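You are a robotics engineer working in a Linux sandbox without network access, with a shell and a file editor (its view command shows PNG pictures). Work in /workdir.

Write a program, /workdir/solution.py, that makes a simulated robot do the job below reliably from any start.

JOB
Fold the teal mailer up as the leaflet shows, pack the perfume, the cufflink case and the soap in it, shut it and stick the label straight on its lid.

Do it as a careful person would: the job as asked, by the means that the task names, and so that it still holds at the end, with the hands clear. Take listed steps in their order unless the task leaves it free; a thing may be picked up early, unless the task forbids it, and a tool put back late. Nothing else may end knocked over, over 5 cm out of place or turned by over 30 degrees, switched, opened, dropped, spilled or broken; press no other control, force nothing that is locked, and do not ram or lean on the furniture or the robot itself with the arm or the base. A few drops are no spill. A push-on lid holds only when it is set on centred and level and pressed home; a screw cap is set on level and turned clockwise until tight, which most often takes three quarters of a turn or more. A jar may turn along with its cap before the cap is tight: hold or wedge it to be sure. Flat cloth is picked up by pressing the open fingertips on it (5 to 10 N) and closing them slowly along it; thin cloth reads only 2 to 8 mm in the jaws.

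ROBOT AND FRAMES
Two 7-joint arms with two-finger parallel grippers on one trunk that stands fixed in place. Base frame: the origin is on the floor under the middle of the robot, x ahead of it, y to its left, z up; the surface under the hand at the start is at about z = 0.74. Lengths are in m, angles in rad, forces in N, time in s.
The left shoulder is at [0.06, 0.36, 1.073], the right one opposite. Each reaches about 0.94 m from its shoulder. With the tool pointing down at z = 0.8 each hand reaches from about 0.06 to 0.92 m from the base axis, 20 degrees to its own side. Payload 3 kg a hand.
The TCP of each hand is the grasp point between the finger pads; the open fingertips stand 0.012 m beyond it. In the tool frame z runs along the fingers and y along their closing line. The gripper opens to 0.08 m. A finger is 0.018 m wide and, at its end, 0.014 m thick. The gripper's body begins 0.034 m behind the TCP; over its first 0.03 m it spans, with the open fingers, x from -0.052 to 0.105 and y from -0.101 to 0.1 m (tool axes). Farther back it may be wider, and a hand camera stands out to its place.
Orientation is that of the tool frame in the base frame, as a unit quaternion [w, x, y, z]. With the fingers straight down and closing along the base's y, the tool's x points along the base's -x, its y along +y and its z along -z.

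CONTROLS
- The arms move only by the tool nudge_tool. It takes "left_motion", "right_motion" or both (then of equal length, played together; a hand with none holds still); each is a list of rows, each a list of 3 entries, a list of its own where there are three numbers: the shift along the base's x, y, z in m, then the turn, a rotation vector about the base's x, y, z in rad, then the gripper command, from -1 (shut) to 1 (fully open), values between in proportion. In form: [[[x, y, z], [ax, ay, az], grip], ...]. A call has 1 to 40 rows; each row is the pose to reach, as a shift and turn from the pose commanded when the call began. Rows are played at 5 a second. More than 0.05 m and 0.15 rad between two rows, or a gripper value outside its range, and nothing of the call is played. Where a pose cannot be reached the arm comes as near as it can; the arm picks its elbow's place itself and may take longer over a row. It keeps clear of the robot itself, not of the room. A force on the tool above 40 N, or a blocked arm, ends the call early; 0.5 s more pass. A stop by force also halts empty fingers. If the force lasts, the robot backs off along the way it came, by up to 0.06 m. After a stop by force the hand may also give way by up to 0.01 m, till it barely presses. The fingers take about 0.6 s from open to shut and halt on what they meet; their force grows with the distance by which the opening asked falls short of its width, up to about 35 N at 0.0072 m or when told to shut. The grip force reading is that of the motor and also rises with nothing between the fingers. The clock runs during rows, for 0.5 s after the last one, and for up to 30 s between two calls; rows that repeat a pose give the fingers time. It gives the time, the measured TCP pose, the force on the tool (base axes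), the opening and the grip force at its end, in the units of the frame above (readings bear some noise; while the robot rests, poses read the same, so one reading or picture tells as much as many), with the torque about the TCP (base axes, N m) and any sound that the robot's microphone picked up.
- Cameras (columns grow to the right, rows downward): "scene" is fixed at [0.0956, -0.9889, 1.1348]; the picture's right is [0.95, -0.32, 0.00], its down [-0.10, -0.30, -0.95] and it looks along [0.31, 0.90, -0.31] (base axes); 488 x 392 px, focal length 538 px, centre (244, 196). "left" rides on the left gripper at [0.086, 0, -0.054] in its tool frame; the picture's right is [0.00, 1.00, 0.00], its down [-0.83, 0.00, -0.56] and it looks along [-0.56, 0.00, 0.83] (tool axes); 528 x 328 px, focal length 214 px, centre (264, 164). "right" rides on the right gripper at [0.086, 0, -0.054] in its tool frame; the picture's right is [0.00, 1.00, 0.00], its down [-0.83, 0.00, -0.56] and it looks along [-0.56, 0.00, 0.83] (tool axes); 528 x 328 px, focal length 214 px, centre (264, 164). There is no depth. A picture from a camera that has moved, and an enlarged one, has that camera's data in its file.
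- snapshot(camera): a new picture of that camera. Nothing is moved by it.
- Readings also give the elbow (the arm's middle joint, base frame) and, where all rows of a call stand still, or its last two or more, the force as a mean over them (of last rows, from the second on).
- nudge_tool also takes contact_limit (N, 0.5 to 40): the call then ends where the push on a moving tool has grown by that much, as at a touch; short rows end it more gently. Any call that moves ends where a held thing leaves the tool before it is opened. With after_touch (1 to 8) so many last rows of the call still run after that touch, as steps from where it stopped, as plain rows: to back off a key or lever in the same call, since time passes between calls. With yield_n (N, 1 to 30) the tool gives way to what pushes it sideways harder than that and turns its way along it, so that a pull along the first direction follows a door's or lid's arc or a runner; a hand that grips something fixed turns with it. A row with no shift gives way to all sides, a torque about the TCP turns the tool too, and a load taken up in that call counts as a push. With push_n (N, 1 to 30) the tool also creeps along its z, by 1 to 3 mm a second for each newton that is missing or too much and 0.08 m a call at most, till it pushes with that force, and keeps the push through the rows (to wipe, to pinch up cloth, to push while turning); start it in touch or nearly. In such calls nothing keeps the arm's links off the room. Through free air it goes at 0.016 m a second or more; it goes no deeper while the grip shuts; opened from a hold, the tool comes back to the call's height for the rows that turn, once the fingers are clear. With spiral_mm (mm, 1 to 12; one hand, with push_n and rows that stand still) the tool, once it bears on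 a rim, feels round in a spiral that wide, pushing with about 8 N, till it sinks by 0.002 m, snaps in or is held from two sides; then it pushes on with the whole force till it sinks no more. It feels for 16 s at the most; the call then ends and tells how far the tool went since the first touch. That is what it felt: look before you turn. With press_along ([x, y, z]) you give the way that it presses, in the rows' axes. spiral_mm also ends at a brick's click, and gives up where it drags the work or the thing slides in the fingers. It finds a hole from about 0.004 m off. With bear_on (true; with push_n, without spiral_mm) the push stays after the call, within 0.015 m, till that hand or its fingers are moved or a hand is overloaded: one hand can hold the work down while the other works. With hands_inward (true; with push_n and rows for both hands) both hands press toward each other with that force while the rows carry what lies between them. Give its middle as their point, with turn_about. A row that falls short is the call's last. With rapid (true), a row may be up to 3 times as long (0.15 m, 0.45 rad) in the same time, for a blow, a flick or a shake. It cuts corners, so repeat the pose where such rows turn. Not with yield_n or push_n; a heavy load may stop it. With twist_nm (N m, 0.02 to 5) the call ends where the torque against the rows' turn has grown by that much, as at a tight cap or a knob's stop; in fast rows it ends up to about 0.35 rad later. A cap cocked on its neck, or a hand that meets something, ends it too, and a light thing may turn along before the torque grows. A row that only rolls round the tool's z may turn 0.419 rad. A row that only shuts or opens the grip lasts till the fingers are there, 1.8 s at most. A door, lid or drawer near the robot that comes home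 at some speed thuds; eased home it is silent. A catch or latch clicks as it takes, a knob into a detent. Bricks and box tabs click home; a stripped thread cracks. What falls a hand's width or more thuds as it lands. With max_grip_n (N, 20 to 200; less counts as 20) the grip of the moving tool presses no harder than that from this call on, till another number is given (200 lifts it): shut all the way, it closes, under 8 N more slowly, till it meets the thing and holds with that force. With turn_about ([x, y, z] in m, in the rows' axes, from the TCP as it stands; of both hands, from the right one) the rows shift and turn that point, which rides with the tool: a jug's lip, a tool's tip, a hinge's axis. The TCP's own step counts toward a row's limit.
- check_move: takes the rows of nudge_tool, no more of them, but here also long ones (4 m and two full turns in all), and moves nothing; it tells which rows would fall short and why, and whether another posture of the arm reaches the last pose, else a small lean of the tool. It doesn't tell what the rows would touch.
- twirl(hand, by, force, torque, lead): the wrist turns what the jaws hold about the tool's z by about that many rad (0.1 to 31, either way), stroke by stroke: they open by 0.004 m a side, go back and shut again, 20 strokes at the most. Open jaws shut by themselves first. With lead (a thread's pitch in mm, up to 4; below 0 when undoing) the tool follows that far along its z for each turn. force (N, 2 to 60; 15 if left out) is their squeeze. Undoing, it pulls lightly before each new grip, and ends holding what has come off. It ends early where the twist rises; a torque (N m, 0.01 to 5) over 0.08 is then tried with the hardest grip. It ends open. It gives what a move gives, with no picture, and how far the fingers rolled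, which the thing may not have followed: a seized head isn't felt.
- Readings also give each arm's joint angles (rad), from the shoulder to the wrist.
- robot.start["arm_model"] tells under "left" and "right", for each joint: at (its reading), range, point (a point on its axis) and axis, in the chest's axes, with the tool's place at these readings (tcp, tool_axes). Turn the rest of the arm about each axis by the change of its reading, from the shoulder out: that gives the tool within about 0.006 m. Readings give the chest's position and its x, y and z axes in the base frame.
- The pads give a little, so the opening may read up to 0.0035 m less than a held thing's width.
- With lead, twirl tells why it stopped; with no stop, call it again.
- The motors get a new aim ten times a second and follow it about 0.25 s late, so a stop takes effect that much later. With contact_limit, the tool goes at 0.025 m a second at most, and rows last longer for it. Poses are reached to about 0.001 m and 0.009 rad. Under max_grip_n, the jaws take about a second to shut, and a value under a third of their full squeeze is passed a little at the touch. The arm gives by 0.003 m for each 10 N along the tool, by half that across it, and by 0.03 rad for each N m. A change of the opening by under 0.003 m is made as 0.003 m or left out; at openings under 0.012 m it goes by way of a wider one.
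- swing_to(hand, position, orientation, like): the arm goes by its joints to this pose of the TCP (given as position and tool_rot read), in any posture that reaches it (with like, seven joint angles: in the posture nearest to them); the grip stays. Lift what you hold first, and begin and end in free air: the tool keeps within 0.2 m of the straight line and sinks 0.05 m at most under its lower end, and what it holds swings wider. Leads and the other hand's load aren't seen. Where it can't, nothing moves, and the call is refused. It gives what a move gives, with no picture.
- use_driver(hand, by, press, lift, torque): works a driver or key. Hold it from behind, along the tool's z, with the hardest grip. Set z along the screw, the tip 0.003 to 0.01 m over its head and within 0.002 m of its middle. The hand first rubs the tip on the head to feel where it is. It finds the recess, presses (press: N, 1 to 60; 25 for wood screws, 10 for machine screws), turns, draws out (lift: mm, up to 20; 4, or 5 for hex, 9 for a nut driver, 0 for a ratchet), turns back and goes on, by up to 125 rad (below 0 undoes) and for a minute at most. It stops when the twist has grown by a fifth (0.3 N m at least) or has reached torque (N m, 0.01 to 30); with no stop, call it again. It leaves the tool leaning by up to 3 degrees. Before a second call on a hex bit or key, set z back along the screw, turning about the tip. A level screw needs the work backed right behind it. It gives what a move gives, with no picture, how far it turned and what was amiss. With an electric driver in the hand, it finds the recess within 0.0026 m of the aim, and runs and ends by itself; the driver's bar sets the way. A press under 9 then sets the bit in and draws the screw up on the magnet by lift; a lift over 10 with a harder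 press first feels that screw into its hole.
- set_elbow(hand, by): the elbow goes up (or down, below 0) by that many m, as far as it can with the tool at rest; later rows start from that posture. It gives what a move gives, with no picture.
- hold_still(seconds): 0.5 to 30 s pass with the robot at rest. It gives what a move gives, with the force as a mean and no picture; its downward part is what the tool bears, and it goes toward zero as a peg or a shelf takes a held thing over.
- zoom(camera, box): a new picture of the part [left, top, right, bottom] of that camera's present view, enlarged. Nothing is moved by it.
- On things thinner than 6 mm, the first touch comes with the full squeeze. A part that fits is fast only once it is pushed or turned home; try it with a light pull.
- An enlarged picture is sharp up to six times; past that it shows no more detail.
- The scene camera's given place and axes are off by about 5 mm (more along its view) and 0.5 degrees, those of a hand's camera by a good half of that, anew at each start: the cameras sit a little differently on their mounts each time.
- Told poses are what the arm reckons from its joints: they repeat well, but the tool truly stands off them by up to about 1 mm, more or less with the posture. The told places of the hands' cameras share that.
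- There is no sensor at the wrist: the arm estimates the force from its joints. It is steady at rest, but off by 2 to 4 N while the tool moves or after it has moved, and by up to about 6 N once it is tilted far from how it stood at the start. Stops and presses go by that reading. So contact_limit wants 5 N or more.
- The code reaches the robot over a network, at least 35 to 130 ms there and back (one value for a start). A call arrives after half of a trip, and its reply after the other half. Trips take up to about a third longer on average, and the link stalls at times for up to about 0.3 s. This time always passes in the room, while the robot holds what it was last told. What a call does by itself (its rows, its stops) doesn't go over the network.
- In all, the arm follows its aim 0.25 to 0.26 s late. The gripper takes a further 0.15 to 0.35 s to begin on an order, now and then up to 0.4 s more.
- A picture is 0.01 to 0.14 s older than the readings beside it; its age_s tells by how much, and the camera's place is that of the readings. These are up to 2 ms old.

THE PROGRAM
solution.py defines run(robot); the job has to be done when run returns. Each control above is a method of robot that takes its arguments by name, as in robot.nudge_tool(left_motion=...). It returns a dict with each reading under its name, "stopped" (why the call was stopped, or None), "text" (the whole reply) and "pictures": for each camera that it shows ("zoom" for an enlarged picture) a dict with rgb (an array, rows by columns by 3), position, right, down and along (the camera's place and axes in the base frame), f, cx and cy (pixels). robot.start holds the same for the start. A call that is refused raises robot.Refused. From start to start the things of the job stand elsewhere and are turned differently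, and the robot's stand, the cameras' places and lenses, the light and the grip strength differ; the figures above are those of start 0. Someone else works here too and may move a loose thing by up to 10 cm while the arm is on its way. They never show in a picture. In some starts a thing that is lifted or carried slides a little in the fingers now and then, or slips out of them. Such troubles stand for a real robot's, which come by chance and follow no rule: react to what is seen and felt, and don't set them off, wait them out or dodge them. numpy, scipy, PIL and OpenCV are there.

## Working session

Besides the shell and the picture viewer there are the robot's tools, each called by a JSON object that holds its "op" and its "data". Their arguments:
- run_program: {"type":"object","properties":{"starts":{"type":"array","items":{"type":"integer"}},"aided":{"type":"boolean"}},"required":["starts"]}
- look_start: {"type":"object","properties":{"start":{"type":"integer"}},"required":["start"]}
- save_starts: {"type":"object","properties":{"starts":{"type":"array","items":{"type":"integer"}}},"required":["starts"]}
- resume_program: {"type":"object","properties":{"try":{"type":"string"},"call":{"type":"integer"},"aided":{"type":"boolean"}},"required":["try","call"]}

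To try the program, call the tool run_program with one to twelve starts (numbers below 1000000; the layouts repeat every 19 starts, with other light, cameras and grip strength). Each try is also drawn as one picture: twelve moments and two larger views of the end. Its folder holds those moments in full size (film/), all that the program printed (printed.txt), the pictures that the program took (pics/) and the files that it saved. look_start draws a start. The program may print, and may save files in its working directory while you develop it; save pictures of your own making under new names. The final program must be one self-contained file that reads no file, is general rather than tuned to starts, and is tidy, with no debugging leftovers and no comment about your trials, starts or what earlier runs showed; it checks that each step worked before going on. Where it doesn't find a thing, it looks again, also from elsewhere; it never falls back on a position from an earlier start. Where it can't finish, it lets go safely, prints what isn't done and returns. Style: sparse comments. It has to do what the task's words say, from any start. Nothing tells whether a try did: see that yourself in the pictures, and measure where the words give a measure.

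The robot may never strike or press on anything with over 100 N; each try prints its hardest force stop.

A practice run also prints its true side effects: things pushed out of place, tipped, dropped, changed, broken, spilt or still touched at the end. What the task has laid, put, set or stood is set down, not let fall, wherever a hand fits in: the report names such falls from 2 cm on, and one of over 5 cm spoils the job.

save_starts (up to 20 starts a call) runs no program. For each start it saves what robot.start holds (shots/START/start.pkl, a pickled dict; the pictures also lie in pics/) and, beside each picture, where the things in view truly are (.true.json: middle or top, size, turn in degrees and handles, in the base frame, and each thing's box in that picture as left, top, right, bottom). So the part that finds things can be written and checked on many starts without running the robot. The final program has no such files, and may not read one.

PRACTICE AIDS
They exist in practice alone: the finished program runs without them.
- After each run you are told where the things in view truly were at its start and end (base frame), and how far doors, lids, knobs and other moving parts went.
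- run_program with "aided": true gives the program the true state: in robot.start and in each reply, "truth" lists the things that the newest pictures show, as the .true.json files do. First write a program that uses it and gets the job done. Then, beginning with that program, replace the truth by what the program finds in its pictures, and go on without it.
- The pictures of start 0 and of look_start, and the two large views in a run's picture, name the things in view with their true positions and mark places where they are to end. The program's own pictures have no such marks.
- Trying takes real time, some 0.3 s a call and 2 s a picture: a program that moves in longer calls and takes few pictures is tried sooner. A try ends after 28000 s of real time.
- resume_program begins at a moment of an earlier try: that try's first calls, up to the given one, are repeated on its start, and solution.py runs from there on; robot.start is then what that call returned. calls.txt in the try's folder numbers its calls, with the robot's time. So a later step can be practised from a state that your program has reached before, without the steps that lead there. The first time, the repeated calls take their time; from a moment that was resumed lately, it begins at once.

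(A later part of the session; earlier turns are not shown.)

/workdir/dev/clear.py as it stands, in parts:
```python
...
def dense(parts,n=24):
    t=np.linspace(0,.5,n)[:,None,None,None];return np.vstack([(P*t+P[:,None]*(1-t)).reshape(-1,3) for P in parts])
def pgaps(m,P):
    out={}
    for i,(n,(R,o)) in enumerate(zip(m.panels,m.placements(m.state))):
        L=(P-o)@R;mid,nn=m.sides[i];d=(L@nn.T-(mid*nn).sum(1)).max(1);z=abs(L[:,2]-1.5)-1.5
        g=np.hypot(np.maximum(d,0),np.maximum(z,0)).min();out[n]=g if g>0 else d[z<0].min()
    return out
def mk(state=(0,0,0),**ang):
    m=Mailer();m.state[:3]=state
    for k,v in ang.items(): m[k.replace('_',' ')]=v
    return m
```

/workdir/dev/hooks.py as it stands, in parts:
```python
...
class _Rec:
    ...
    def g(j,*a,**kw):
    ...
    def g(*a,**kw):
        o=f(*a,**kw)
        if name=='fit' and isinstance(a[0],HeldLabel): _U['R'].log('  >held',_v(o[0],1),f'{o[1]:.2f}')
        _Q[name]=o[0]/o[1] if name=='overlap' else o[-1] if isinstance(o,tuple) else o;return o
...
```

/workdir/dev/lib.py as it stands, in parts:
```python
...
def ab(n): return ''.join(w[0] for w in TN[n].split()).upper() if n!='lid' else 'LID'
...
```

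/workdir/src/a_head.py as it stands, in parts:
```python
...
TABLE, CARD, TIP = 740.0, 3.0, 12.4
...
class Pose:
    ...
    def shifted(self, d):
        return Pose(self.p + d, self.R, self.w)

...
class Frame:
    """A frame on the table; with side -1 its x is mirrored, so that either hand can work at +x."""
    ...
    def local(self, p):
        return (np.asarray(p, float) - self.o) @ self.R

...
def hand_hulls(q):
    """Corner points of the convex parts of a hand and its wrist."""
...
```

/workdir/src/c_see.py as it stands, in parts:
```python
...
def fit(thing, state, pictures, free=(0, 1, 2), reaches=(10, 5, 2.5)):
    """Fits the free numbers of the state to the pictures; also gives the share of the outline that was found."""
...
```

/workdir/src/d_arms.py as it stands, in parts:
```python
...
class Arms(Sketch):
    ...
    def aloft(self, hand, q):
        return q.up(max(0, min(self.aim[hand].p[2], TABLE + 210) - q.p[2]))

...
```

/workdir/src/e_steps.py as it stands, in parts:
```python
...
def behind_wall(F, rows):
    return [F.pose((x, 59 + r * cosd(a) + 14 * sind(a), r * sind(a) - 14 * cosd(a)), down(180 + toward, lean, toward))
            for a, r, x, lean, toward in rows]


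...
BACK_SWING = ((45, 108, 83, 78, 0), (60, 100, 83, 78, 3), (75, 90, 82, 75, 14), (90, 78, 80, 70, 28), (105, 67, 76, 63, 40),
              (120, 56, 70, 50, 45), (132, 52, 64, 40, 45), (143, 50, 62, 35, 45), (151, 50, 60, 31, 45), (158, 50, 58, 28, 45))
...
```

```bash
cd /workdir && for s in 0 1 8 10 15; do echo == $s; ./lg 076_start$s 9 11 190 | grep -v press_side| head -22; done
```

```text
== 0
#### unit 9 curl_side call 190
193 386s feel_edge+4 lF=0,8,2 rF=-1,-5,7  
194 390s curl_side+10 rF=-2,-4,8  LIW=39 
195 400s curl_side+11 rF=-1,-1,7  LFE=88 LOW=61 LBE=78 LIW=27 
196 402s curl_side+11   LOW=44 LBE=71 LIW=30 
197 404s look+8 rF=-1,-1,7  BW=71 
  >look 426,-27,-90 share=0.91 ov=0.86 err=1.3,-0.2,0.2
#### unit 10 left call 201
203 415s swing_to rF=-0,-2,9  mailer=425,-26,742,-90,0 
204 416s lock_side+14 rF=0,-1,9  LOW=50 LWT=4 LIW=40 
205 420s lock_side+15 rF=0,-1,8  LFE=90 LOW=89 LBE=89 LIW=47 
206 421s lock_side+16 rF=1,-1,8  LBE=91 LWT=11 LIW=66 
207 423s free_wall+3   mailer=425,-28,741,-90,0 FW=88 LIW=68 
208 427s lock_side+22   LBE=89 
209 430s lock_side+23   mailer=420,-28,742,-94,0 LLW=12 
210 434s lock_side+24   mailer=424,-25,741,-92,0 BW=88 LLW=20 LWT=44 LIW=127 
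  >look 423,-25,-93 share=0.85 ov=0.81 err=0.3,-0.6,-0.0 LFE:83/90 LWT:64/78 LIW:-45/101
#### unit 11 fold_ears call 227
== 1
#### unit 9 curl_side call 154
158 328s curl_side+10 rF=-0,-3,8  LIW=39 LWT=3 
159 338s curl_side+11 rF=2,-3,7  LBE=77 LIW=27 LOW=59 LFE=88 
160 340s curl_side+11   LBE=73 LIW=29 LOW=44 
161 343s look+8   BW=72 
  >look 461,-6,-90 share=0.87 ov=0.90 err=0.4,1.1,0.2
#### unit 10 left call 165
168 355s lock_side+14   LIW=37 LOW=50 
169 359s lock_side+15 rF=2,-2,7  LBE=88 LIW=48 LWT=6 LOW=87 LFE=89 
170 360s lock_side+16   LBE=91 LIW=64 LWT=11 LOW=90 
171 362s free_wall+3   mailer=460,-7,741,-90,0 FW=88 
173 369s lock_side+23   mailer=455,-6,741,-93,0 LID=2 LLW=10 LIW=66 
174 372s lock_side+24   mailer=459,-7,741,-92,0 BW=88 LLW=18 LIW=125 LWT=48 TF=2 
  >look 459,-3,-93 share=0.87 ov=0.88 err=1.2,-0.2,0.2 LFE:82/90 LBE:84/90
#### unit 11 fold_ears call 193
== 8
#### unit 9 curl_side call 202
205 364s feel_edge+4 lF=1,8,0 rF=-3,0,10  mailer=456,7,741,-90,0 
206 367s curl_side+10 rF=-2,1,8  LIW=38 LWT=3 
207 377s curl_side+11 rF=-2,-1,7  mailer=456,9,742,-90,0 LIW=26 LOW=60 LFE=88 LBE=77 
208 379s curl_side+11 rF=-2,-0,8  LIW=28 LOW=45 LBE=71 
209 382s look+8 rF=-2,0,8  BW=72 
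  >look 455,9,-90 share=0.92 ov=0.88 err=-0.5,0.1,0.0
#### unit 10 left call 213
216 393s lock_side+14 rF=-2,-0,9  LIW=38 LWT=5 LOW=49 
217 397s lock_side+15 rF=-2,0,7  LIW=48 LWT=7 LOW=87 LFE=89 LBE=88 
218 398s lock_side+16   LIW=66 LWT=12 LOW=90 
219 400s free_wall+3   FW=87 
220 404s lock_side+22   LBE=90 
221 407s lock_side+23   mailer=452,9,742,-93,0 LID=2 LLW=10 
222 410s lock_side+24 lF=1,-1,8  mailer=454,11,741,-92,0 TF=2 LIW=126 BW=88 LLW=19 LWT=46 
  >look 453,12,-93 share=0.85 ov=0.86 err=-0.4,-0.5,0.2 LFE:81/90 LBE:83/90
#### unit 11 fold_ears call 240
== 10
#### unit 9 curl_side call 185
189 369s curl_side+10 rF=-1,-2,8  LIW=38 LWT=3 
190 379s curl_side+11   mailer=511,-2,743,-90,1 LIW=26 LFE=88 LOW=60 LBE=77 
191 381s curl_side+11   LIW=28 LOW=44 LBE=71 
192 384s look+8   BW=72 
  >look 511,-1,-90 share=0.89 ov=0.89 err=-0.2,1.1,0.1
#### unit 10 left call 196
199 396s lock_side+14 rF=-0,2,7  LIW=36 LWT=4 LOW=49 
200 399s lock_side+15   LIW=48 LFE=89 LWT=6 LOW=86 LBE=88 
201 400s lock_side+16   mailer=510,-2,741,-90,0 LIW=65 LWT=11 LOW=89 
202 403s free_wall+3   FW=84 
203 407s lock_side+22   LBE=90 
204 410s lock_side+23   mailer=507,-1,741,-93,0 LID=2 LLW=11 
205 414s lock_side+24   mailer=510,2,741,-91,0 BW=89 TF=2 LLW=18 LIW=122 LWT=50 !! stopped in row 12 (left hand): the held thing left the tool; the commanded pose is now the measured one
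206 415s lock_side+24   !! stopped in row 1 (left hand): the held thing left the tool; the commanded pose is now the measured one
  >look 509,2,-92 share=0.87 ov=0.88 err=-0.1,0.5,-0.3 LFE:83/90
#### unit 11 fold_ears call 222
== 15
#### unit 9 curl_side call 130
133 268s feel_edge+4 lF=1,8,1 rF=0,-3,7  
134 272s curl_side+10 rF=0,-3,8  LIW=38 
135 281s curl_side+11 rF=-0,-2,8  LIW=29 LBE=77 LFE=87 LOW=59 
136 283s curl_side+11 rF=-1,-0,9  LBE=72 LOW=44 
137 286s look+8 rF=-0,0,8  BW=72 
  >look 511,-6,-90 share=0.90 ov=0.89 err=-0.1,-0.4,0.3
#### unit 10 left call 141
144 298s lock_side+14 rF=1,2,7  LIW=39 LWT=3 LOW=50 
145 301s lock_side+15 rF=1,1,7  LIW=49 LBE=89 LFE=89 LOW=88 
146 303s lock_side+16 rF=0,-0,8  LIW=66 LBE=91 LWT=10 LOW=90 
148 309s lock_side+22   LIW=67 FW=88 
149 312s lock_side+23   mailer=507,-6,742,-93,0 LID=3 LLW=10 
150 315s lock_side+24 lF=1,-2,8  TF=2 BW=88 LLW=19 LIW=126 LWT=46 
  >look 508,-4,-93 share=0.85 ov=0.88 err=0.4,0.0,-0.5 LFE:83/90
#### unit 11 fold_ears call 168
```

```bash
cd /workdir && for a in "7 189" "17 194" "15 150" "1 174"; do set -- $a; echo "== $1"; sed -n "/^== $2 /,/^== $(($2+1)) /p" runs/076_start$1/replies.txt | grep -v "joint\|chest\|elbow\|stops so far" | cut -c1-330; done; cat src/d_arms.py | sed -n 60,217p
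```

```text
== 7
== 189 nudge_tool
time_s: 379.8
left_position: [0.5113, 0.1184, 0.7942]
left_tool_rot: [0.008, 0.018, 1.0, -0.012]
left_wrist_force: [-4.0, 0.1, 1.5]
left_ft_torque: [-0.1, -0.26, -0.69]
left_width: 0.0225
left_grasp_force: 27.0
right_position: [0.5818, -0.0235, 0.9558]
right_tool_rot: [-0.218, 0.674, -0.672, -0.218]
right_wrist_force: [2.7, -1.4, 0.2]
right_ft_torque: [0.24, 0.4, 0.0]
right_width: 0.0
right_grasp_force: 26.1
stopped in row 12 (left hand): the force on the tool passed its limit at 42 N (the readings are from after the stop); the commanded pose is now the measured one
== 190 nudge_tool
== 17
== 194 nudge_tool
time_s: 395.1
left_position: [0.4483, 0.0718, 0.7946]
left_tool_rot: [0.009, 0.013, 1.0, -0.014]
left_wrist_force: [-3.3, -0.5, 0.0]
left_ft_torque: [-0.33, -0.3, -0.33]
left_width: 0.025
left_grasp_force: 20.1
right_position: [0.5199, -0.0684, 0.9553]
right_tool_rot: [-0.218, 0.677, -0.668, -0.219]
right_wrist_force: [1.8, 1.6, 0.9]
right_ft_torque: [0.0, 0.13, 0.09]
right_width: 0.0
right_grasp_force: 19.2
stopped in row 12 (left hand): the force on the tool passed its limit at 44 N (the readings are from after the stop); the commanded pose is now the measured one
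== 195 nudge_tool
== 15
== 150 nudge_tool
time_s: 314.9
left_position: [0.5099, 0.0788, 0.7786]
left_tool_rot: [0.002, -0.001, 1.0, -0.002]
left_wrist_force: [0.9, -1.5, 8.4]
left_ft_torque: [-0.02, 0.02, -0.03]
left_width: 0.0143
left_grasp_force: 5.5
right_position: [0.5781, -0.0683, 0.9552]
right_tool_rot: [-0.218, 0.674, -0.671, -0.218]
right_wrist_force: [1.3, -0.3, 1.3]
right_ft_torque: [-0.05, 0.06, -0.09]
right_width: 0.0
right_grasp_force: 26.1
== 151 nudge_tool
== 1
== 174 nudge_tool
time_s: 372.3
left_position: [0.4596, 0.08, 0.7774]
left_tool_rot: [0.004, -0.001, 1.0, 0.0]
left_wrist_force: [0.1, -2.7, 5.4]
left_ft_torque: [-0.05, -0.27, 0.02]
left_width: 0.0132
left_grasp_force: 3.9
right_position: [0.5285, -0.068, 0.955]
right_tool_rot: [-0.218, 0.673, -0.672, -0.219]
right_wrist_force: [2.9, -0.7, 0.1]
right_ft_torque: [0.12, 0.08, 0.19]
right_width: 0.0
right_grasp_force: 32.4
== 175 nudge_tool
                x = self.follow(x + 0.35 * way, pose, 3)
                yield x


def spaced(paths, step=40):
    """Cuts paths that are played together into rows, leaving out their first poses."""
    n = max(map(len, paths))
    paths, rows = [p + p[-1:] * (n - len(p)) for p in paths], [[] for _ in paths]
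    for i in range(n - 1):
        k = int(max((p[i].gap(p[i + 1]) / (step, 0.14)).max() for p in paths) - 1e-6) + 1
        for p, out in zip(paths, rows):
            out += [p[i].toward(p[i + 1], (j + 1) / k) for j in range(k)]
    return rows


def lean_and_roll(A, B):
    lean = Rot.align_vectors([B[:, 2]], [A[:, 2]])[0]
    return lean.as_rotvec(), np.degrees(Rot.from_matrix((lean.as_matrix() @ A).T @ B).as_rotvec()[2])


def route(hand, a, b):
    """Poses from a to b that lean the tool directly and roll it the way that does not wind up the wrist."""
    lean, roll = lean_and_roll(a.R, b.R)
    slack = down(180 + 60 * SIDE[hand])
    unwound = lean_and_roll(slack, b.R)[1] - lean_and_roll(slack, a.R)[1]
    roll = unwound + wrap(roll - unwound)
    n = int(max(np.linalg.norm(b.p - a.p) / 39, np.hypot(np.linalg.norm(lean), np.radians(roll)) / 0.135)) + 1
    return [Pose(a.p + (b.p - a.p) * t, Rot.from_rotvec(lean * t).as_matrix() @ a.R @ rot("z", roll * t), b.w)
            for t in np.arange(1, n + 1) / n]


class Sketch:
    """Stands in for the arms and notes where a step would take the hands."""

    def __init__(self, aim):
        self.aim, self.poses, self.clicks = aim, [], 0

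    def measured(self, hand):
        return self.aim[hand]

    def force(self, hand):
        return np.zeros(3)

    def move(self, paths, step=40, **options):
        lists = [[self.aim[h]] + (p if isinstance(p, list) else [p]) for h, p in paths.items()]
        self.play(dict(zip(paths, spaced(lists, step))), **options)

    def go(self, goals, **options):
        """Through free air by way of the given poses."""
        lists = {h: p if isinstance(p, list) else [p] for h, p in goals.items()}
        self.move({h: sum((route(h, a, b) for a, b in zip([self.aim[h]] + p, p)), []) for h, p in lists.items()}, **options)

    def play(self, rows, **options):
        for hand, poses in rows.items():
            self.poses += poses
            self.aim[hand] = poses[-1]

    def prepare(self, hand, path, alone=True):
        pass

    def unwind(self, hand, leeway=0.7):
        pass


class Arms(Sketch):
    def __init__(self, robot):
        self.robot, self.reply = robot, robot.start
        self.chain = {h: Chain(robot.start, h) for h in HANDS}
        super().__init__({h: self.measured(h) for h in HANDS})

    def measured(self, hand):
        w, x, y, z = self.reply[hand + "_tool_rot"]
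        return Pose(np.array(self.reply[hand + "_position"]) * 1000, Rot.from_quat([x, y, z, w]).as_matrix(),
                    np.clip(self.reply[hand + "_width"] * 1000, 0, 80))

    def force(self, hand):
        return np.array(self.reply[hand + "_wrist_force"])

    def motion(self, hand, poses):
        a = self.aim[hand]
        return [[((q.p - a.p) / 1000).tolist(), Rot.from_matrix(q.R @ a.R.T).as_rotvec().tolist(),
                 float(np.clip(q.w / 40 - 1, -1, 1))] for q in poses]

    def play(self, rows, carrying=False, **options):
        while any(rows.values()):
            part = {h: poses[:40] for h, poses in rows.items()}
            try:
                self.reply = self.robot.nudge_tool(**{h + "_motion": self.motion(h, p) for h, p in part.items()}, **options)
            except self.robot.Refused as refusal:
                raise Stopped(str(refusal)) from None
            text = self.reply["text"]
            short = [1000 * float(m) + 200 * float(rad) for m, rad in re.findall(r"short by ([\d.]+) m and ([\d.]+) rad", text)]
            why = self.reply["stopped"] or "out of reach" * (max(short, default=0) > 15)
            row = int((re.findall(r"stopped in row (\d+)", text) or [41])[0])
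            self.clicks += " ".join(re.findall(r"heard: (.*)", text)).count("click")
            self.aim.update({h: poses[:row][-1] for h, poses in part.items()})
            for h in HANDS:
                now = self.measured(h).jaws(self.aim[h].w)
                if why or short or now.gap(self.aim[h])[0] > max(1.3, np.linalg.norm(self.force(h))):
                    self.aim[h] = now
            if why and (carrying or "left the tool" not in why):
                raise (Cramped if short or "robot's body" in why else Stopped)(why)
            rows = {h: poses[max(1, row - 1):] for h, poses in rows.items()}

    def visit(self, poses):
        """Takes the hands to poses in the open, keeping their height until they are nearly there."""
        poses = {h: self.uncramped(h, q) for h, q in poses.items()}
        try:
            self.go({h: [self.aloft(h, q), q] for h, q in poses.items()})
        except Cramped:
            for hand, pose in poses.items():
                self.swing(hand, pose)
            self.go(poses)
        for hand in poses:
            self.unwind(hand)

    def aloft(self, hand, q):
        return q.up(max(0, min(self.aim[hand].p[2], TABLE + 210) - q.p[2]))

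    def joints(self, hand):
        return np.array(self.reply[hand + "_joint angles"])

    def prepare(self, hand, path, alone=True):
        """In free air, takes a posture from which the path stays inside the joints' ranges and clear of the robot."""
        chain, now = self.chain[hand], self.joints(hand)
        other = [self.chain[h].balls(self.joints(h))[0] for h in HANDS if h != hand and alone]

        def gap(q):
            forearm, shoulder = chain.balls(q)
            return np.linalg.norm(forearm[:, None] - np.vstack([shoulder, *other]), axis=-1).min() - 110

        def worth(q):
            Q = chain.trace(q, path)
            room = min(0.5, np.delete(chain.margin(Q), 3, 1).min())
            tight = max(0, 45 - min(map(gap, Q[::-4])))
            return room - 0.1 * np.abs(Q[:, 4]).max() - 0.05 * np.linalg.norm(q - now) - tight / 120

        stay = worth(now)
        best = max(chain.easy(self.aim[hand]), *chain.postures(now), key=worth) if stay < 0.3 else now
        if best is not now and worth(best) > stay + 0.08:
            self.swing(hand, self.aim[hand], best)

    def unwind(self, hand, leeway=0.7):
        q = self.joints(hand)
        if not -leeway < q[2] - ELBOW_OUT < 0.7 or abs(q[4]) > 1.7:
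            self.swing(hand, self.aim[hand])

    def swing(self, hand, pose, joints=None):
        x, y, z, w = Rot.from_matrix(pose.R).as_quat().tolist()
        like = (self.chain[hand].easy(pose) if joints is None else joints).tolist()
        with suppress(self.robot.Refused):
            self.reply = self.robot.swing_to(hand=hand, position=(pose.p / 1000).tolist(), orientation=[w, x, y, z], like=like)
            self.aim[hand] = (self.measured(hand) if self.reply["stopped"] else pose).jaws(self.aim[hand].w)

    def uncramped(self, hand, q):
        """The pose, moved away from the shoulder if the elbow cannot fold that far."""
        out = (q.p - 207 * q.R[:, 2] - self.chain[hand].point[0]) * (1, 1, 0)
        return q.shifted(unit(out) * max(0, 315 - np.linalg.norm(out)))
```

```bash
cd /workdir && for s in 0 1 8 10 15 7 17; do echo "== $s: $(./lg 076_start$s 4 10 190 | grep -o '[a-z_]*+[0-9]* .*LLW=[0-9]*' | sed 's/ .*LLW//' | tr '\n' ' ')"; done; for s in 0 1 8 10 15; do echo == $s; ./lg 076_start$s 13 14 150 | grep -v "press_side+. lF=[-0-9,]* *$" | head -40; done
```

```text
== 0: lift_back+17=21 lift_back+18=36 lift_back+19=22 fold_ears+9=57 fold_ears+10=27 
== 1: lift_back+17=20 lift_back+18=38 lift_back+19=22 fold_ears+9=55 fold_ears+10=26 
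== 8: lift_back+17=21 lift_back+18=36 lift_back+19=23 fold_ears+9=56 fold_ears+10=26 
== 10: lift_back+17=20 lift_back+18=35 lift_back+19=21 fold_ears+9=55 fold_ears+10=26 
== 15: lift_back+17=21 lift_back+18=37 lift_back+19=22 fold_ears+9=56 fold_ears+10=26 
== 7: lift_back+17=22 lift_back+18=44 lift_back+19=55 lift_back+20=34 fold_ears+9=59 fold_ears+10=34 
== 17: lift_back+17=21 lift_back+18=36 lift_back+19=22 fold_ears+9=54 fold_ears+10=25 
== 0
#### unit 13 right call 263
266 557s lock_side+14   ROW=49 RWT=4 RIW=39 RBE=85 
267 560s lock_side+15   RFE=89 ROW=87 RIW=49 RBE=89 
268 562s lock_side+16   ROW=90 RWT=11 RIW=66 
270 567s lock_side+24   RWT=44 RIW=127 
271 570s press_side+6 rF=-0,-3,13  mailer=478,-26,741,-90,0 RWT=52 RIW=124 
272 571s press_side+10 rF=-2,-5,16  RWT=58 RIW=120 
273 572s press_side+10 rF=-3,-6,16  RWT=69 RIW=111 
274 574s press_side+10 rF=-5,-5,17  RWT=80 RIW=101 !! heard: click, click
275 574s press_side+11   mailer=477,-24,742,-90,0 
  >look 477,-24,-91 share=0.81 ov=0.86 err=0.2,0.1,-0.7 RWT:64/78 RIW:39/101
#### unit 14 the perfume could not be call 285
== 1
#### unit 13 right call 228
231 490s lock_side+14 lF=-0,-1,8  RBE=85 ROW=51 RIW=32 
232 493s lock_side+15 lF=2,2,7  RBE=89 ROW=88 RWT=10 RIW=42 RFE=89 
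233 495s lock_side+16 lF=3,2,7  ROW=90 RWT=17 RIW=58 
235 501s lock_side+24   RWT=50 RIW=123 !! stopped in row 12 (right hand): the held thing left the tool; the commanded pose is now the measured one
236 501s lock_side+24   mailer=461,-6,741,-90,0 
237 504s press_side+6 rF=-2,-3,15  RWT=57 
238 505s press_side+10 rF=-1,-1,15  mailer=462,-4,741,-90,0 RWT=62 RIW=118 
239 506s press_side+10 rF=-3,-2,20  RWT=64 RIW=115 
240 507s press_side+10 rF=-5,-5,24  RWT=66 
241 508s press_side+10 rF=-4,-7,26  RIW=113 
242 510s press_side+10 rF=-5,-8,30  RWT=72 RIW=109 
244 512s press_side+10 rF=-4,-6,33  RWT=75 RIW=106 
246 515s press_side+10 rF=-6,-7,33  RWT=81 RIW=100 !! heard: click, click
247 515s press_side+11   mailer=460,-4,742,-90,0 
  >look 460,-4,-90 share=0.79 ov=0.87 err=0.1,0.3,-0.1 RWT:64/80 RIW:42/100
#### unit 14 the perfume could not be call 258
== 8
#### unit 13 right call 276
279 529s lock_side+14 lF=-2,2,7  RBE=85 RWT=4 RIW=37 ROW=50 
280 532s lock_side+15   RBE=89 RIW=47 ROW=88 RFE=89 
281 534s lock_side+16   RWT=11 RIW=63 ROW=90 
283 540s lock_side+24   mailer=511,19,741,-90,0 RWT=46 RIW=126 
284 541s press_side+6   RWT=51 RIW=122 !! stopped in row 1 (right hand): the held thing left the tool; the commanded pose is now the measured one
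285 542s press_side+6 rF=-2,-2,11  RWT=56 
286 544s press_side+10 rF=-1,-2,13  mailer=513,22,741,-90,0 RWT=62 RIW=117 
287 546s press_side+10 rF=-4,-2,16  RWT=73 RIW=107 
288 547s press_side+10 rF=-3,-3,17  RWT=80 RIW=101 !! heard: click, click
289 548s press_side+11   mailer=511,22,742,-90,0 
  >look 510,22,-91 share=0.78 ov=0.86 err=-0.6,0.8,-0.5 RWT:64/78 RIW:44/101
#### unit 14 the perfume could not be call 299
== 10
#### unit 13 right call 275
278 579s lock_side+14 lF=-3,-1,8  RBE=85 ROW=49 RWT=4 RIW=40 
279 583s lock_side+15 lF=-2,2,7  mailer=511,2,741,-89,0 RBE=89 ROW=86 RWT=6 RIW=49 RFE=89 
280 584s lock_side+16   ROW=89 RWT=10 RIW=69 
281 586s free_wall+3   RLW=157 RIW=71 
282 590s lock_side+24   mailer=515,-2,742,-89,1 RLW=121 RWT=49 RIW=124 !! stopped in row 12 (right hand): the held thing left the tool; the commanded 
284 593s press_side+6 rF=-3,-3,12  RWT=53 
285 594s press_side+10 rF=-4,-4,13  RLW=125 RWT=58 RIW=120 
286 596s press_side+10 rF=-3,-4,15  RLW=127 RWT=66 RIW=113 
287 597s press_side+10 rF=-1,-3,14  RLW=130 RWT=75 RIW=105 
288 598s press_side+10 rF=-2,-4,17  RWT=80 RIW=101 !! heard: click, click
289 599s press_side+11   RLW=125 
290 602s press_side+14   mailer=530,27,741,-83,0 RLW=91 
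  >look 530,28,-83 share=0.70 ov=0.87 err=-0.3,1.5,0.3 RBE:84/90 RWT:49/78 RIW:26/101 RLW:81/90
#### unit 14 the perfume could not be call 299
== 15
#### unit 13 right call 204
207 433s lock_side+14 lF=-4,0,6  RBE=85 ROW=50 RWT=7 RIW=35 
208 437s lock_side+15 lF=-4,1,6  RBE=89 ROW=89 RIW=44 RFE=90 
209 438s lock_side+16   ROW=90 RWT=14 RIW=60 
211 443s lock_side+24 rF=-1,4,10  mailer=512,-3,742,-90,0 RWT=46 RIW=126 
212 444s press_side+6   mailer=512,-5,741,-90,0 RWT=49 RIW=124 !! stopped in row 2 (right hand): the held thing left the tool; the commanded pose is n
213 447s press_side+6 rF=-4,-2,14  RWT=56 RIW=121 
214 448s press_side+10 rF=-3,-2,14  RWT=63 RIW=117 
215 449s press_side+10 rF=-2,-4,13  mailer=513,-3,741,-90,0 RWT=72 RIW=108 
216 450s press_side+10 rF=-3,-5,16  RWT=80 RIW=101 !! heard: click, click
  >look 511,-2,-90 share=0.83 ov=0.87 err=-1.5,0.9,-0.4 RWT:64/78 RIW:39/101
#### unit 14 the perfume could not be call 227
```

```bash
cd /workdir && sed -n 60,122p src/a_head.py
```

```text
    def __init__(self, p, R, w=0.0):
        self.p, self.R, self.w = np.array(p, float), R, w

    def shifted(self, d):
        return Pose(self.p + d, self.R, self.w)

    def up(self, dz):
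        return self.shifted((0, 0, dz))

    def jaws(self, w):
        return Pose(self.p, self.R, w)

    def toward(self, o, t):
        v = Rot.from_matrix(o.R @ self.R.T).as_rotvec()
        return Pose(self.p + (o.p - self.p) * t, Rot.from_rotvec(v * t).as_matrix() @ self.R, self.w + (o.w - self.w) * t)

    def gap(self, o):
        return np.array([np.linalg.norm(o.p - self.p), Rot.from_matrix(o.R @ self.R.T).magnitude()])


class Frame:
    """A frame on the table; with side -1 its x is mirrored, so that either hand can work at +x."""

    def __init__(self, o, yaw, side=1):
        self.o, self.yaw, self.side = np.array(o, float), yaw, side
        self.R = rot("z", yaw) @ np.diag([side, 1.0, 1.0])

    def facing(self, side):
        return Frame(self.o, self.yaw, side)

    def world(self, p):
        return np.asarray(p, float) @ self.R.T + self.o

    def local(self, p):
        return (np.asarray(p, float) - self.o) @ self.R

    def pose(self, p, R, w=0.0, at=(0, 0, 0)):
        """The pose that puts the tool point `at` (from the fingertips' middle) on the local point p."""
        p = np.asarray(p, float) - R @ (np.array(at, float) + (0, 0, TIP))
        return Pose(self.world(p), self.R @ R @ np.diag([1.0, self.side, 1.0]), w)


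def place(state, side=1):
    return Frame((state[0], state[1], TABLE), state[2], side)


def hand_hulls(q):
    """Corner points of the convex parts of a hand and its wrist."""
    def box(xs, ys, zs):
        return [(x, y, z) for x in xs for y in ys for z in zs]

    def drum(r, zs):
        return [(r * cosd(a), r * sind(a), z) for a in range(0, 360, 45) for z in zs]

    h = q.w / 2
    parts = [box((-17, 17), (-92, 92), (-46.5,)) + box((-20, 20), (-101, 101), (-56,)) + box((-29, 29), (-96, 96), (-118, -150)),
             box((-52, -30), (-16, 16), (-58, -98)),
             [(x, y, z) for y in (-13, 13) for x, z in ((90, -61), (109, -83), (88, -97), (73, -75), (28, -110), (26, -99))],
             drum(48, (-125, -210)) + drum(58, (-260, -300))]
    for s in (-1, 1):
        parts += [box((-8.8, 8.8), (s * h, s * (h + 13.5)), (0, -18)),
                  box((-8.8, 8.8), (s * (h + 7), s * (h + 15)), (-18,)) + box((-10.5, 10.5), (s * (h + 10), s * (h + 24.5)), (-35, -47))]
    return [(np.array(P) + (0, 0, TIP)) @ q.R.T + q.p for P in parts]
```

```bash
cd /workdir
for s in 0 1 8 10 15; do echo "== $s: $(./lg 076_start$s 4 14 190 | grep -o '[a-z_]*+[0-9]* .*RLW=[0-9]*' | sed 's/ .*RLW//' | tr '\n' ' ')"; done; ./lg 076_start10 11 13 170; ./lg 076_start7 5 6 170; cat dev/clear.py
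```

```text
== 0: fold_ears+9=7 
== 1: fold_ears+9=8 
== 8: fold_ears+10=2 
== 10: fold_ears+10=11 fold_ears+10=25 curl_side+11=72 free_wall+3=157 lock_side+24=121 press_side+10=125 press_side+10=127 press_side+10=130 press_side+11=125 press_side+14=91 
== 15: fold_ears+9=8 
#### unit 11 fold_ears call 222
225 450s pinch_wall+5   FW=90 
226 451s pinch_wall+6 lF=-3,0,8  mailer=510,-1,742,-90,0 
  >look 510,-1,-90 share=0.89 ov=0.91 err=0.5,0.2,-0.0
234 466s fold_ears+9 lF=-1,5,9  mailer=516,5,743,-86,1 RBE=73 
235 467s fold_ears+10   mailer=511,0,742,-90,0 RLW=11 RBE=35 
238 474s fold_ears+9 lF=-2,0,9  RFE=80 
239 475s fold_ears+10 lF=-1,1,8  RFE=40 
241 486s fold_ears+14 lF=-2,2,9  RBE=89 RFE=90 
243 494s look+8 lF=-2,1,9  LID=-1 
  >look 511,0,-90 share=0.86 ov=0.92 err=0.0,0.3,0.2 RFE:-1/90 RBE:72/89
248 501s fold_ears+6 lF=-1,1,7  RBE=72 
250 506s fold_ears+9 lF=-0,1,8  mailer=515,3,742,-87,0 RBE=79 RFE=74 
251 508s fold_ears+10 lF=-2,1,8  mailer=511,0,742,-90,0 RLW=25 RBE=72 
254 514s fold_ears+9   RFE=83 
255 516s fold_ears+10   RFE=74 
257 527s fold_ears+14 lF=-2,0,8  RBE=94 RFE=94 
  >look 511,-0,-90 share=0.89 ov=0.92 err=-0.1,0.5,0.2 RFE:77/94 RBE:78/94
#### unit 12 curl_side call 264
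268 553s curl_side+10   RIW=39 
269 562s curl_side+11   RLW=72 ROW=58 RIW=29 RFE=87 
270 564s curl_side+11   ROW=45 
  >look 510,-1,-90 share=0.75 ov=0.80 err=-0.7,-0.8,-0.2 RBE:85/94 RLW:37/72
#### unit 13 right call 275
#### unit 5 lift call 59
63 96s shove+10 rF=-0,-5,8  mailer=422,93,742,-110,0 
  >look 423,92,-110 share=0.93 ov=0.95 err=1.0,-1.4,-0.2
69 103s shove+6 lF=-4,2,7 rF=-2,-3,7  
70 107s shove+10   mailer=395,65,741,-88,0 
  >look 396,63,-88 share=0.94 ov=0.95 err=1.0,-1.5,0.2
79 123s feel_edge+4 lF=4,8,-1 rF=-5,-6,23  
80 127s lift_back+17 rF=-5,-6,25  LLW=22 
81 132s lift_back+18 rF=-0,-5,22  mailer=400,63,742,-90,0 LID=5 LLW=44 
82 135s lift_back+19 lF=2,15,12 rF=-1,-6,22  LID=2 BW=100 LLW=55 
83 138s lift_back+20 rF=-2,-5,23  BW=42 LLW=34 
  >look 400,61,-90 share=0.93 ov=0.96 err=0.8,-1.2,-0.3
#### unit 6 fold_front call 88
from lib import *
def dense(parts,n=24):
    t=np.linspace(0,.5,n)[:,None,None,None];return np.vstack([(P*t+P[:,None]*(1-t)).reshape(-1,3) for P in parts])
def pgaps(m,P):
    out={}
    for i,(n,(R,o)) in enumerate(zip(m.panels,m.placements(m.state))):
        L=(P-o)@R;mid,nn=m.sides[i];d=(L@nn.T-(mid*nn).sum(1)).max(1);z=abs(L[:,2]-1.5)-1.5
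        g=np.hypot(np.maximum(d,0),np.maximum(z,0)).min();out[n]=g if g>0 else d[z<0].min()
    return out
def mk(state=(0,0,0),**ang):
    m=Mailer();m.state[:3]=state
    for k,v in ang.items(): m[k.replace('_',' ')]=v
    return m
```

```bash
cd /workdir && ls runs/076_start3/pics | tail -32 | tr '\n' ' '; ls runs/076_start3/film | tr '\n' ' '; sed -n '/^93 /,/^102 /p' runs/076_start3/log.txt; for c in 98 99 100; do sed -n "/^== $c /,/^== $(($c+1)) /p" runs/076_start3/replies.txt | grep "left_pos\|left_wrist\|left_tool\|stopped\|short" | cut -c1-200 | tr '\n' ' '; echo; done; for r in 076_start0 076_start1 076_start8 076_start10 076_start15 076_start17 074_start13 074_start16 074_start18 074_start2 074_start3 074_start4 074_start5 074_start9; do echo "== $r"; ./lg $r 5 6 170 | grep -B3 -A1 "lift_back" | grep -v "shove\|feel" | cut -c1-110; done
```

```text
074_left.json 074_left.png 075_right.json 075_right.png 084_left.json 084_left.png 085_right.json 085_right.png 092_left.json 092_left.png 093_right.json 093_right.png 108_left.json 108_left.png 109_right.json 109_right.png 116_left.json 116_left.png 117_right.json 117_right.png 132_left.json 132_left.png 133_right.json 133_right.png 144_left.json 144_left.png 145_right.json 145_right.png 158_left.json 158_left.png 159_right.json 159_right.png 00_0s.png 01_17s.png 02_35s.png 03_52s.png 04_68s.png 05_88s.png 06_103s.png 07_125s.png 08_152s.png 09_182s.png 10_219s.png 11_253s.png left_position: [0.5997, 0.1632, 0.7593] left_tool_rot: [0.251, 0.662, -0.66, 0.252] left_wrist_force: [-0.8, -0.7, 0.0] 
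left_position: [0.6032, 0.0773, 0.7678] left_tool_rot: [-0.355, -0.61, 0.61, -0.36] left_wrist_force: [4.5, 2.5, -0.8] 
left_position: [0.4834, 0.0559, 0.8146] left_tool_rot: [-0.473, -0.36, 0.773, -0.221] left_wrist_force: [-0.5, -2.0, -0.4] 
== 076_start0
  >look 341,-143,-66 share=0.96 ov=0.94 err=1.0,-0.5,-0.2
  >look 320,-82,-93 share=0.96 ov=0.95 err=1.0,-0.1,0.1
90 163s lift_back+17 rF=-4,-5,30  LLW=21 
91 168s lift_back+18 rF=-2,-4,28  mailer=322,-83,742,-95,0 LID=5 LLW=36 
92 171s lift_back+19 rF=-2,-4,28  BW=104 LID=-3 LLW=22 
93 174s lift_back+20 rF=-2,-4,28  BW=44 
94 175s lift_back+21   mailer=320,-82,742,-94,0 
95 181s look+8   LID=1 
== 076_start1
  >look 424,-57,-89 share=0.94 ov=0.95 err=-0.1,0.2,0.0
  >look 405,-18,-90 share=0.94 ov=0.95 err=-0.2,-0.2,-0.2
82 147s lift_back+17 rF=-2,-4,22  LLW=20 
83 151s lift_back+18 lF=5,6,1 rF=-1,-5,20  mailer=408,-20,742,-92,0 LID=6 LLW=38 
84 154s lift_back+19 lF=5,4,9 rF=-1,-4,20  BW=104 LID=-3 LLW=22 
85 157s lift_back+20 rF=-2,-3,20  BW=44 
  >look 407,-19,-91 share=0.94 ov=0.96 err=-0.1,0.0,-0.2
== 076_start8
  >look 327,-10,-101 share=0.96 ov=0.95 err=-0.9,-0.1,-0.0
  >look 326,-5,-90 share=0.97 ov=0.95 err=-0.1,0.8,0.4
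103 149s lift_back+17 rF=-2,-5,27  LLW=21 
104 153s lift_back+18 rF=-1,-5,26  mailer=329,-7,741,-91,0 LID=5 LLW=36 
105 157s lift_back+19 lF=5,4,5 rF=-2,-4,25  LID=-4 BW=105 LLW=23 
106 160s lift_back+20 rF=-2,-3,26  BW=45 
  >look 327,-6,-91 share=0.96 ov=0.96 err=-0.5,-0.3,-0.5
== 076_start10
#### unit 5 lift call 78
  >look 445,-8,-89 share=0.93 ov=0.97 err=0.1,0.6,-0.2
91 152s lift_back+17 rF=-4,-1,19  LLW=20 
92 156s lift_back+18 rF=-1,-3,19  mailer=449,-10,742,-91,0 LID=5 LLW=35 
93 160s lift_back+19 lF=-1,5,11 rF=-1,-2,20  LID=-7 BW=108 LLW=21 
94 163s lift_back+20 rF=-2,-3,18  BW=46 
95 164s lift_back+21   mailer=447,-10,741,-91,0 
  >look 448,-9,-91 share=0.93 ov=0.98 err=0.8,0.7,0.4 LID:0/-7
== 076_start15
#### unit 5 lift call 44
  >look 417,-12,-89 share=0.95 ov=0.95 err=-0.2,-0.2,0.0
58 94s lift_back+17 rF=-4,-6,23  LLW=21 
59 98s lift_back+18 rF=-0,-4,21  mailer=422,-14,742,-91,0 LID=5 LLW=37 
60 102s lift_back+19 rF=-1,-3,21  LID=-6 BW=107 LLW=22 
61 105s lift_back+20 rF=-1,-4,22  BW=46 
62 106s lift_back+21   mailer=420,-13,741,-90,0 
  >look 420,-13,-90 share=0.94 ov=0.96 err=0.2,0.3,-0.3 LID:1/-6
== 076_start17
#### unit 5 lift call 61
  >look 345,-55,-91 share=0.96 ov=0.95 err=1.0,1.0,0.4
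75 131s lift_back+17 rF=-3,-2,26  LLW=21 
76 135s lift_back+18 rF=-3,-4,24  mailer=346,-57,741,-92,0 LLW=36 LID=5 
77 138s lift_back+19 lF=5,3,7 rF=-3,-3,25  LLW=22 LID=-2 BW=103 
78 141s lift_back+20 rF=-2,-3,24  BW=44 
79 143s lift_back+21   mailer=344,-57,741,-91,0 
  >look 346,-56,-91 share=0.94 ov=0.96 err=1.9,1.4,-0.2
== 074_start13
#### unit 5 lift_back call 59
  >look 353,14,-89 share=0.95 ov=0.96 err=-0.4,0.3,0.0
72 118s lift_back+12 rF=-5,-4,24  LLW=20 
73 122s lift_back+13 lF=7,4,-4 rF=-2,-4,22  mailer=357,12,742,-91,0 LID=5 LLW=35 
74 126s lift_back+14 lF=6,6,1 rF=-0,-3,21  BW=101 LID=1 
75 129s lift_back+15 rF=-2,-4,22  mailer=355,12,741,-90,0 BW=43 LLW=21 
  >look 355,13,-90 share=0.95 ov=0.97 err=-0.1,-0.1,-0.1
== 074_start16
#### unit 5 lift_back call 65
--
  >look 376,-15,-89 share=0.95 ov=0.95 err=0.0,-0.3,0.2
108 184s lift_back+12 rF=-4,-6,24  LLW=21 
109 188s lift_back+13 rF=-2,-4,22  mailer=379,-16,742,-91,0 LLW=36 LID=5 
110 192s lift_back+14 rF=-1,-4,22  BW=102 LLW=31 LID=-0 
111 195s lift_back+15 rF=-2,-4,23  BW=43 LLW=22 
112 196s lift_back+16   mailer=377,-16,741,-90,0 
  >look 378,-16,-90 share=0.94 ov=0.96 err=1.1,0.2,-0.1
== 074_start18
#### unit 5 lift_back call 34
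  >look 329,-33,-83 share=0.96 ov=0.95 err=-1.8,0.5,-0.3
  >look 340,-19,-91 share=0.96 ov=0.95 err=-0.8,0.6,0.3
54 86s lift_back+12 rF=-3,-4,24  LLW=20 
55 90s lift_back+13 lF=7,5,0 rF=-2,-5,24  mailer=344,-22,741,-92,0 LLW=36 LID=6 
56 93s lift_back+14 lF=7,3,6 rF=-1,-4,23  LLW=32 BW=102 LID=-1 
57 96s lift_back+15 rF=-2,-4,24  LLW=22 BW=44 
  >look 342,-21,-92 share=0.95 ov=0.95 err=-0.9,0.5,0.3
== 074_start2
#### unit 5 lift_back call 49
--
  >look 406,-26,-88 share=0.95 ov=0.94 err=-1.0,1.4,0.3
  >look 395,-20,-90 share=0.95 ov=0.94 err=-0.9,1.2,-0.2
91 167s lift_back+12 rF=-4,-5,19  LLW=20 
92 171s lift_back+13 rF=-4,-6,21  mailer=400,-23,742,-92,0 LLW=37 LID=5 
93 174s lift_back+14 rF=-4,-4,19  LLW=39 BW=100 LID=2 
94 177s lift_back+15 rF=-4,-5,19  LLW=22 BW=42 
95 178s lift_back+16   mailer=398,-22,741,-91,0 
  >look 398,-21,-91 share=0.93 ov=0.95 err=-0.5,1.1,-0.3
== 074_start3
#### unit 5 lift_back call 56
--
  >look 421,-15,-91 share=0.96 ov=0.94 err=0.4,-2.2,-0.1
76 125s lift_back+12 rF=-4,-4,25  LLW=21 
77 130s lift_back+13 lF=5,6,-0 rF=-0,-3,26  mailer=427,-16,742,-94,0 BW=9 LID=5 LLW=43 
78 133s lift_back+14 lF=3,6,6 rF=-1,-1,21  BW=101 LID=2 LLW=46 
79 136s lift_back+15 rF=-1,-0,20  mailer=425,-15,741,-93,0 BW=43 LLW=23 
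  >look 425,-17,-93 share=0.95 ov=0.95 err=0.1,-2.0,-0.0
== 074_start4
#### unit 5 lift_back call 36
--
  >look 451,37,-83 share=0.93 ov=0.95 err=0.2,1.0,0.3
  >look 431,16,-90 share=0.95 ov=0.95 err=0.8,0.6,-0.5
63 103s lift_back+12 rF=-2,-2,20  LLW=12 
64 107s lift_back+13 rF=-4,-5,22  mailer=436,10,741,-94,0 LLW=9 
  >look 436,12,-94 share=0.88 ov=0.95 err=1.3,0.7,0.0 LLW:0/9
  >look 431,5,-90 share=0.87 ov=0.95 err=0.7,0.3,0.0 LLW:0/9
83 150s lift_back+12 rF=-5,-4,26  LLW=24 
84 154s lift_back+13 lF=3,6,-3 rF=0,-1,24  mailer=435,3,741,-92,0 LLW=54 LID=5 
85 157s lift_back+14 lF=2,10,-0 rF=-2,-1,24  LLW=81 BW=59 
86 160s lift_back+15 rF=-2,-1,24  LLW=37 BW=17 
  >look 434,3,-92 share=0.94 ov=0.96 err=0.1,0.5,0.4 LID:-1/6
92 174s lift_back+9   LID=-1 
96 186s lift_back+12 rF=-6,-3,26  LLW=50 BW=13 
98 194s lift_back+14   mailer=413,-15,743,-91,1 LLW=60 LID=2 BW=51 !! stopped in row 13 (right hand): at 50 N 
  !! Stopped stopped in row 13 (right hand): the force on the tool passed its limit
== 074_start5
== 074_start9
#### unit 5 lift_back call 34
  >look 440,9,-90 share=0.94 ov=0.96 err=-0.5,-0.1,0.2
47 76s lift_back+12 rF=-4,-5,20  LLW=21 
48 80s lift_back+13 rF=-1,-3,19  mailer=446,8,742,-92,0 BW=10 LID=5 LLW=38 
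49 83s lift_back+14 lF=2,8,5 rF=-1,-2,18  BW=102 LID=1 
50 86s lift_back+15 rF=-2,-3,20  mailer=444,8,741,-91,0 BW=43 LLW=22 
  >look 444,8,-91 share=0.94 ov=0.96 err=-0.3,-0.3,-0.3
```

```bash
cd /workdir
cat > /tmp/a.py <<'E'
from clear import *
F=Frame((0,0,TABLE),0)
def rep(q,**ang):
    P=dense(hand_hulls(q)[:4],12);g=pgaps(mk(**ang),P)
    return f"tab={P[:,2].min()-TABLE:.0f} "+' '.join(f'{ab(n)}={v:.0f}' for n,v in g.items() if v<12)
for dx in (0,-5,-10):
  print('dx',dx)
  for row in ((25,125,83,82,0),(32,115,83,84,0),(45,108,83,84,0),(60,100,83,84,3))+BACK_SWING[:5]:
    q=behind_wall(F,[row])[0].shifted((dx,0,0))
    print(row,F.local(q.p+TIP*q.R[:,2]),'|',rep(q,back=row[0],right_wing=22),'|',rep(q,back=row[0],right_wing=32))
E
./py /tmp/a.py
```

```text
dx 0
(25, 125, 83, 82, 0) [ 83.  178.2  40.1] | tab=-3 RBE=6 RLW=1 | tab=-3 RBE=6 RLW=7
(32, 115, 83, 84, 0) [ 83.  163.9  49.1] | tab=3 RBE=8 RLW=3 | tab=3 RBE=8 RLW=10
(45, 108, 83, 84, 0) [ 83.  145.3  66.5] | tab=21 RLW=3 | tab=21 RLW=9
(60, 100, 83, 84, 3) [ 83.  121.1  79.6] | tab=34 RLW=4 | tab=34 RLW=9
(45, 108, 83, 78, 0) [ 83.  145.3  66.5] | tab=28 RLW=1 | tab=28 RLW=5
(60, 100, 83, 78, 3) [ 83.  121.1  79.6] | tab=41 RLW=-0 | tab=41 RLW=5
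(75, 90, 82, 75, 14) [82.  95.8 83.3] | tab=48 RLW=4 | tab=48 RLW=9
(90, 78, 80, 70, 28) [80. 73. 78.] | tab=49 RLW=11 | tab=49 
(105, 67, 76, 63, 40) [76.  55.2 68.3] | tab=48  | tab=48 
dx -5
(25, 125, 83, 82, 0) [ 78.  178.2  40.1] | tab=-3 RBE=5 RLW=-5 | tab=-3 RBE=5 RLW=4
(32, 115, 83, 84, 0) [ 78.  163.9  49.1] | tab=3 RBE=7 RLW=-1 | tab=3 RBE=7 RLW=5
(45, 108, 83, 84, 0) [ 78.  145.3  66.5] | tab=21 RLW=-1 | tab=21 RLW=5
(60, 100, 83, 84, 3) [ 78.  121.1  79.6] | tab=34 RLW=0 | tab=34 RLW=4
(45, 108, 83, 78, 0) [ 78.  145.3  66.5] | tab=28 RLW=-8 | tab=28 RLW=2
(60, 100, 83, 78, 3) [ 78.  121.1  79.6] | tab=41 RLW=-4 | tab=41 RLW=1
(75, 90, 82, 75, 14) [77.  95.8 83.3] | tab=48 RLW=2 | tab=48 RLW=5
(90, 78, 80, 70, 28) [75. 73. 78.] | tab=49 RLW=7 | tab=49 
(105, 67, 76, 63, 40) [71.  55.2 68.3] | tab=48  | tab=48 
dx -10
(25, 125, 83, 82, 0) [ 73.  178.2  40.1] | tab=-3 RBE=4 RLW=-9 | tab=-3 RBE=4 RLW=1
(32, 115, 83, 84, 0) [ 73.  163.9  49.1] | tab=3 RBE=5 RLW=-5 | tab=3 RBE=5 RLW=1
(45, 108, 83, 84, 0) [ 73.  145.3  66.5] | tab=21 RLW=-4 | tab=21 RLW=1
(60, 100, 83, 84, 3) [ 73.  121.1  79.6] | tab=34 RLW=-5 | tab=34 RLW=-0
(45, 108, 83, 78, 0) [ 73.  145.3  66.5] | tab=28 RLW=-12 | tab=28 RLW=-7
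(60, 100, 83, 78, 3) [ 73.  121.1  79.6] | tab=41 RLW=-8 | tab=41 RLW=-3
(75, 90, 82, 75, 14) [72.  95.8 83.3] | tab=48 RLW=-7 | tab=48 RLW=1
(90, 78, 80, 70, 28) [70. 73. 78.] | tab=49 RLW=4 | tab=49 RLW=10
(105, 67, 76, 63, 40) [66.  55.2 68.3] | tab=48  | tab=48 
```

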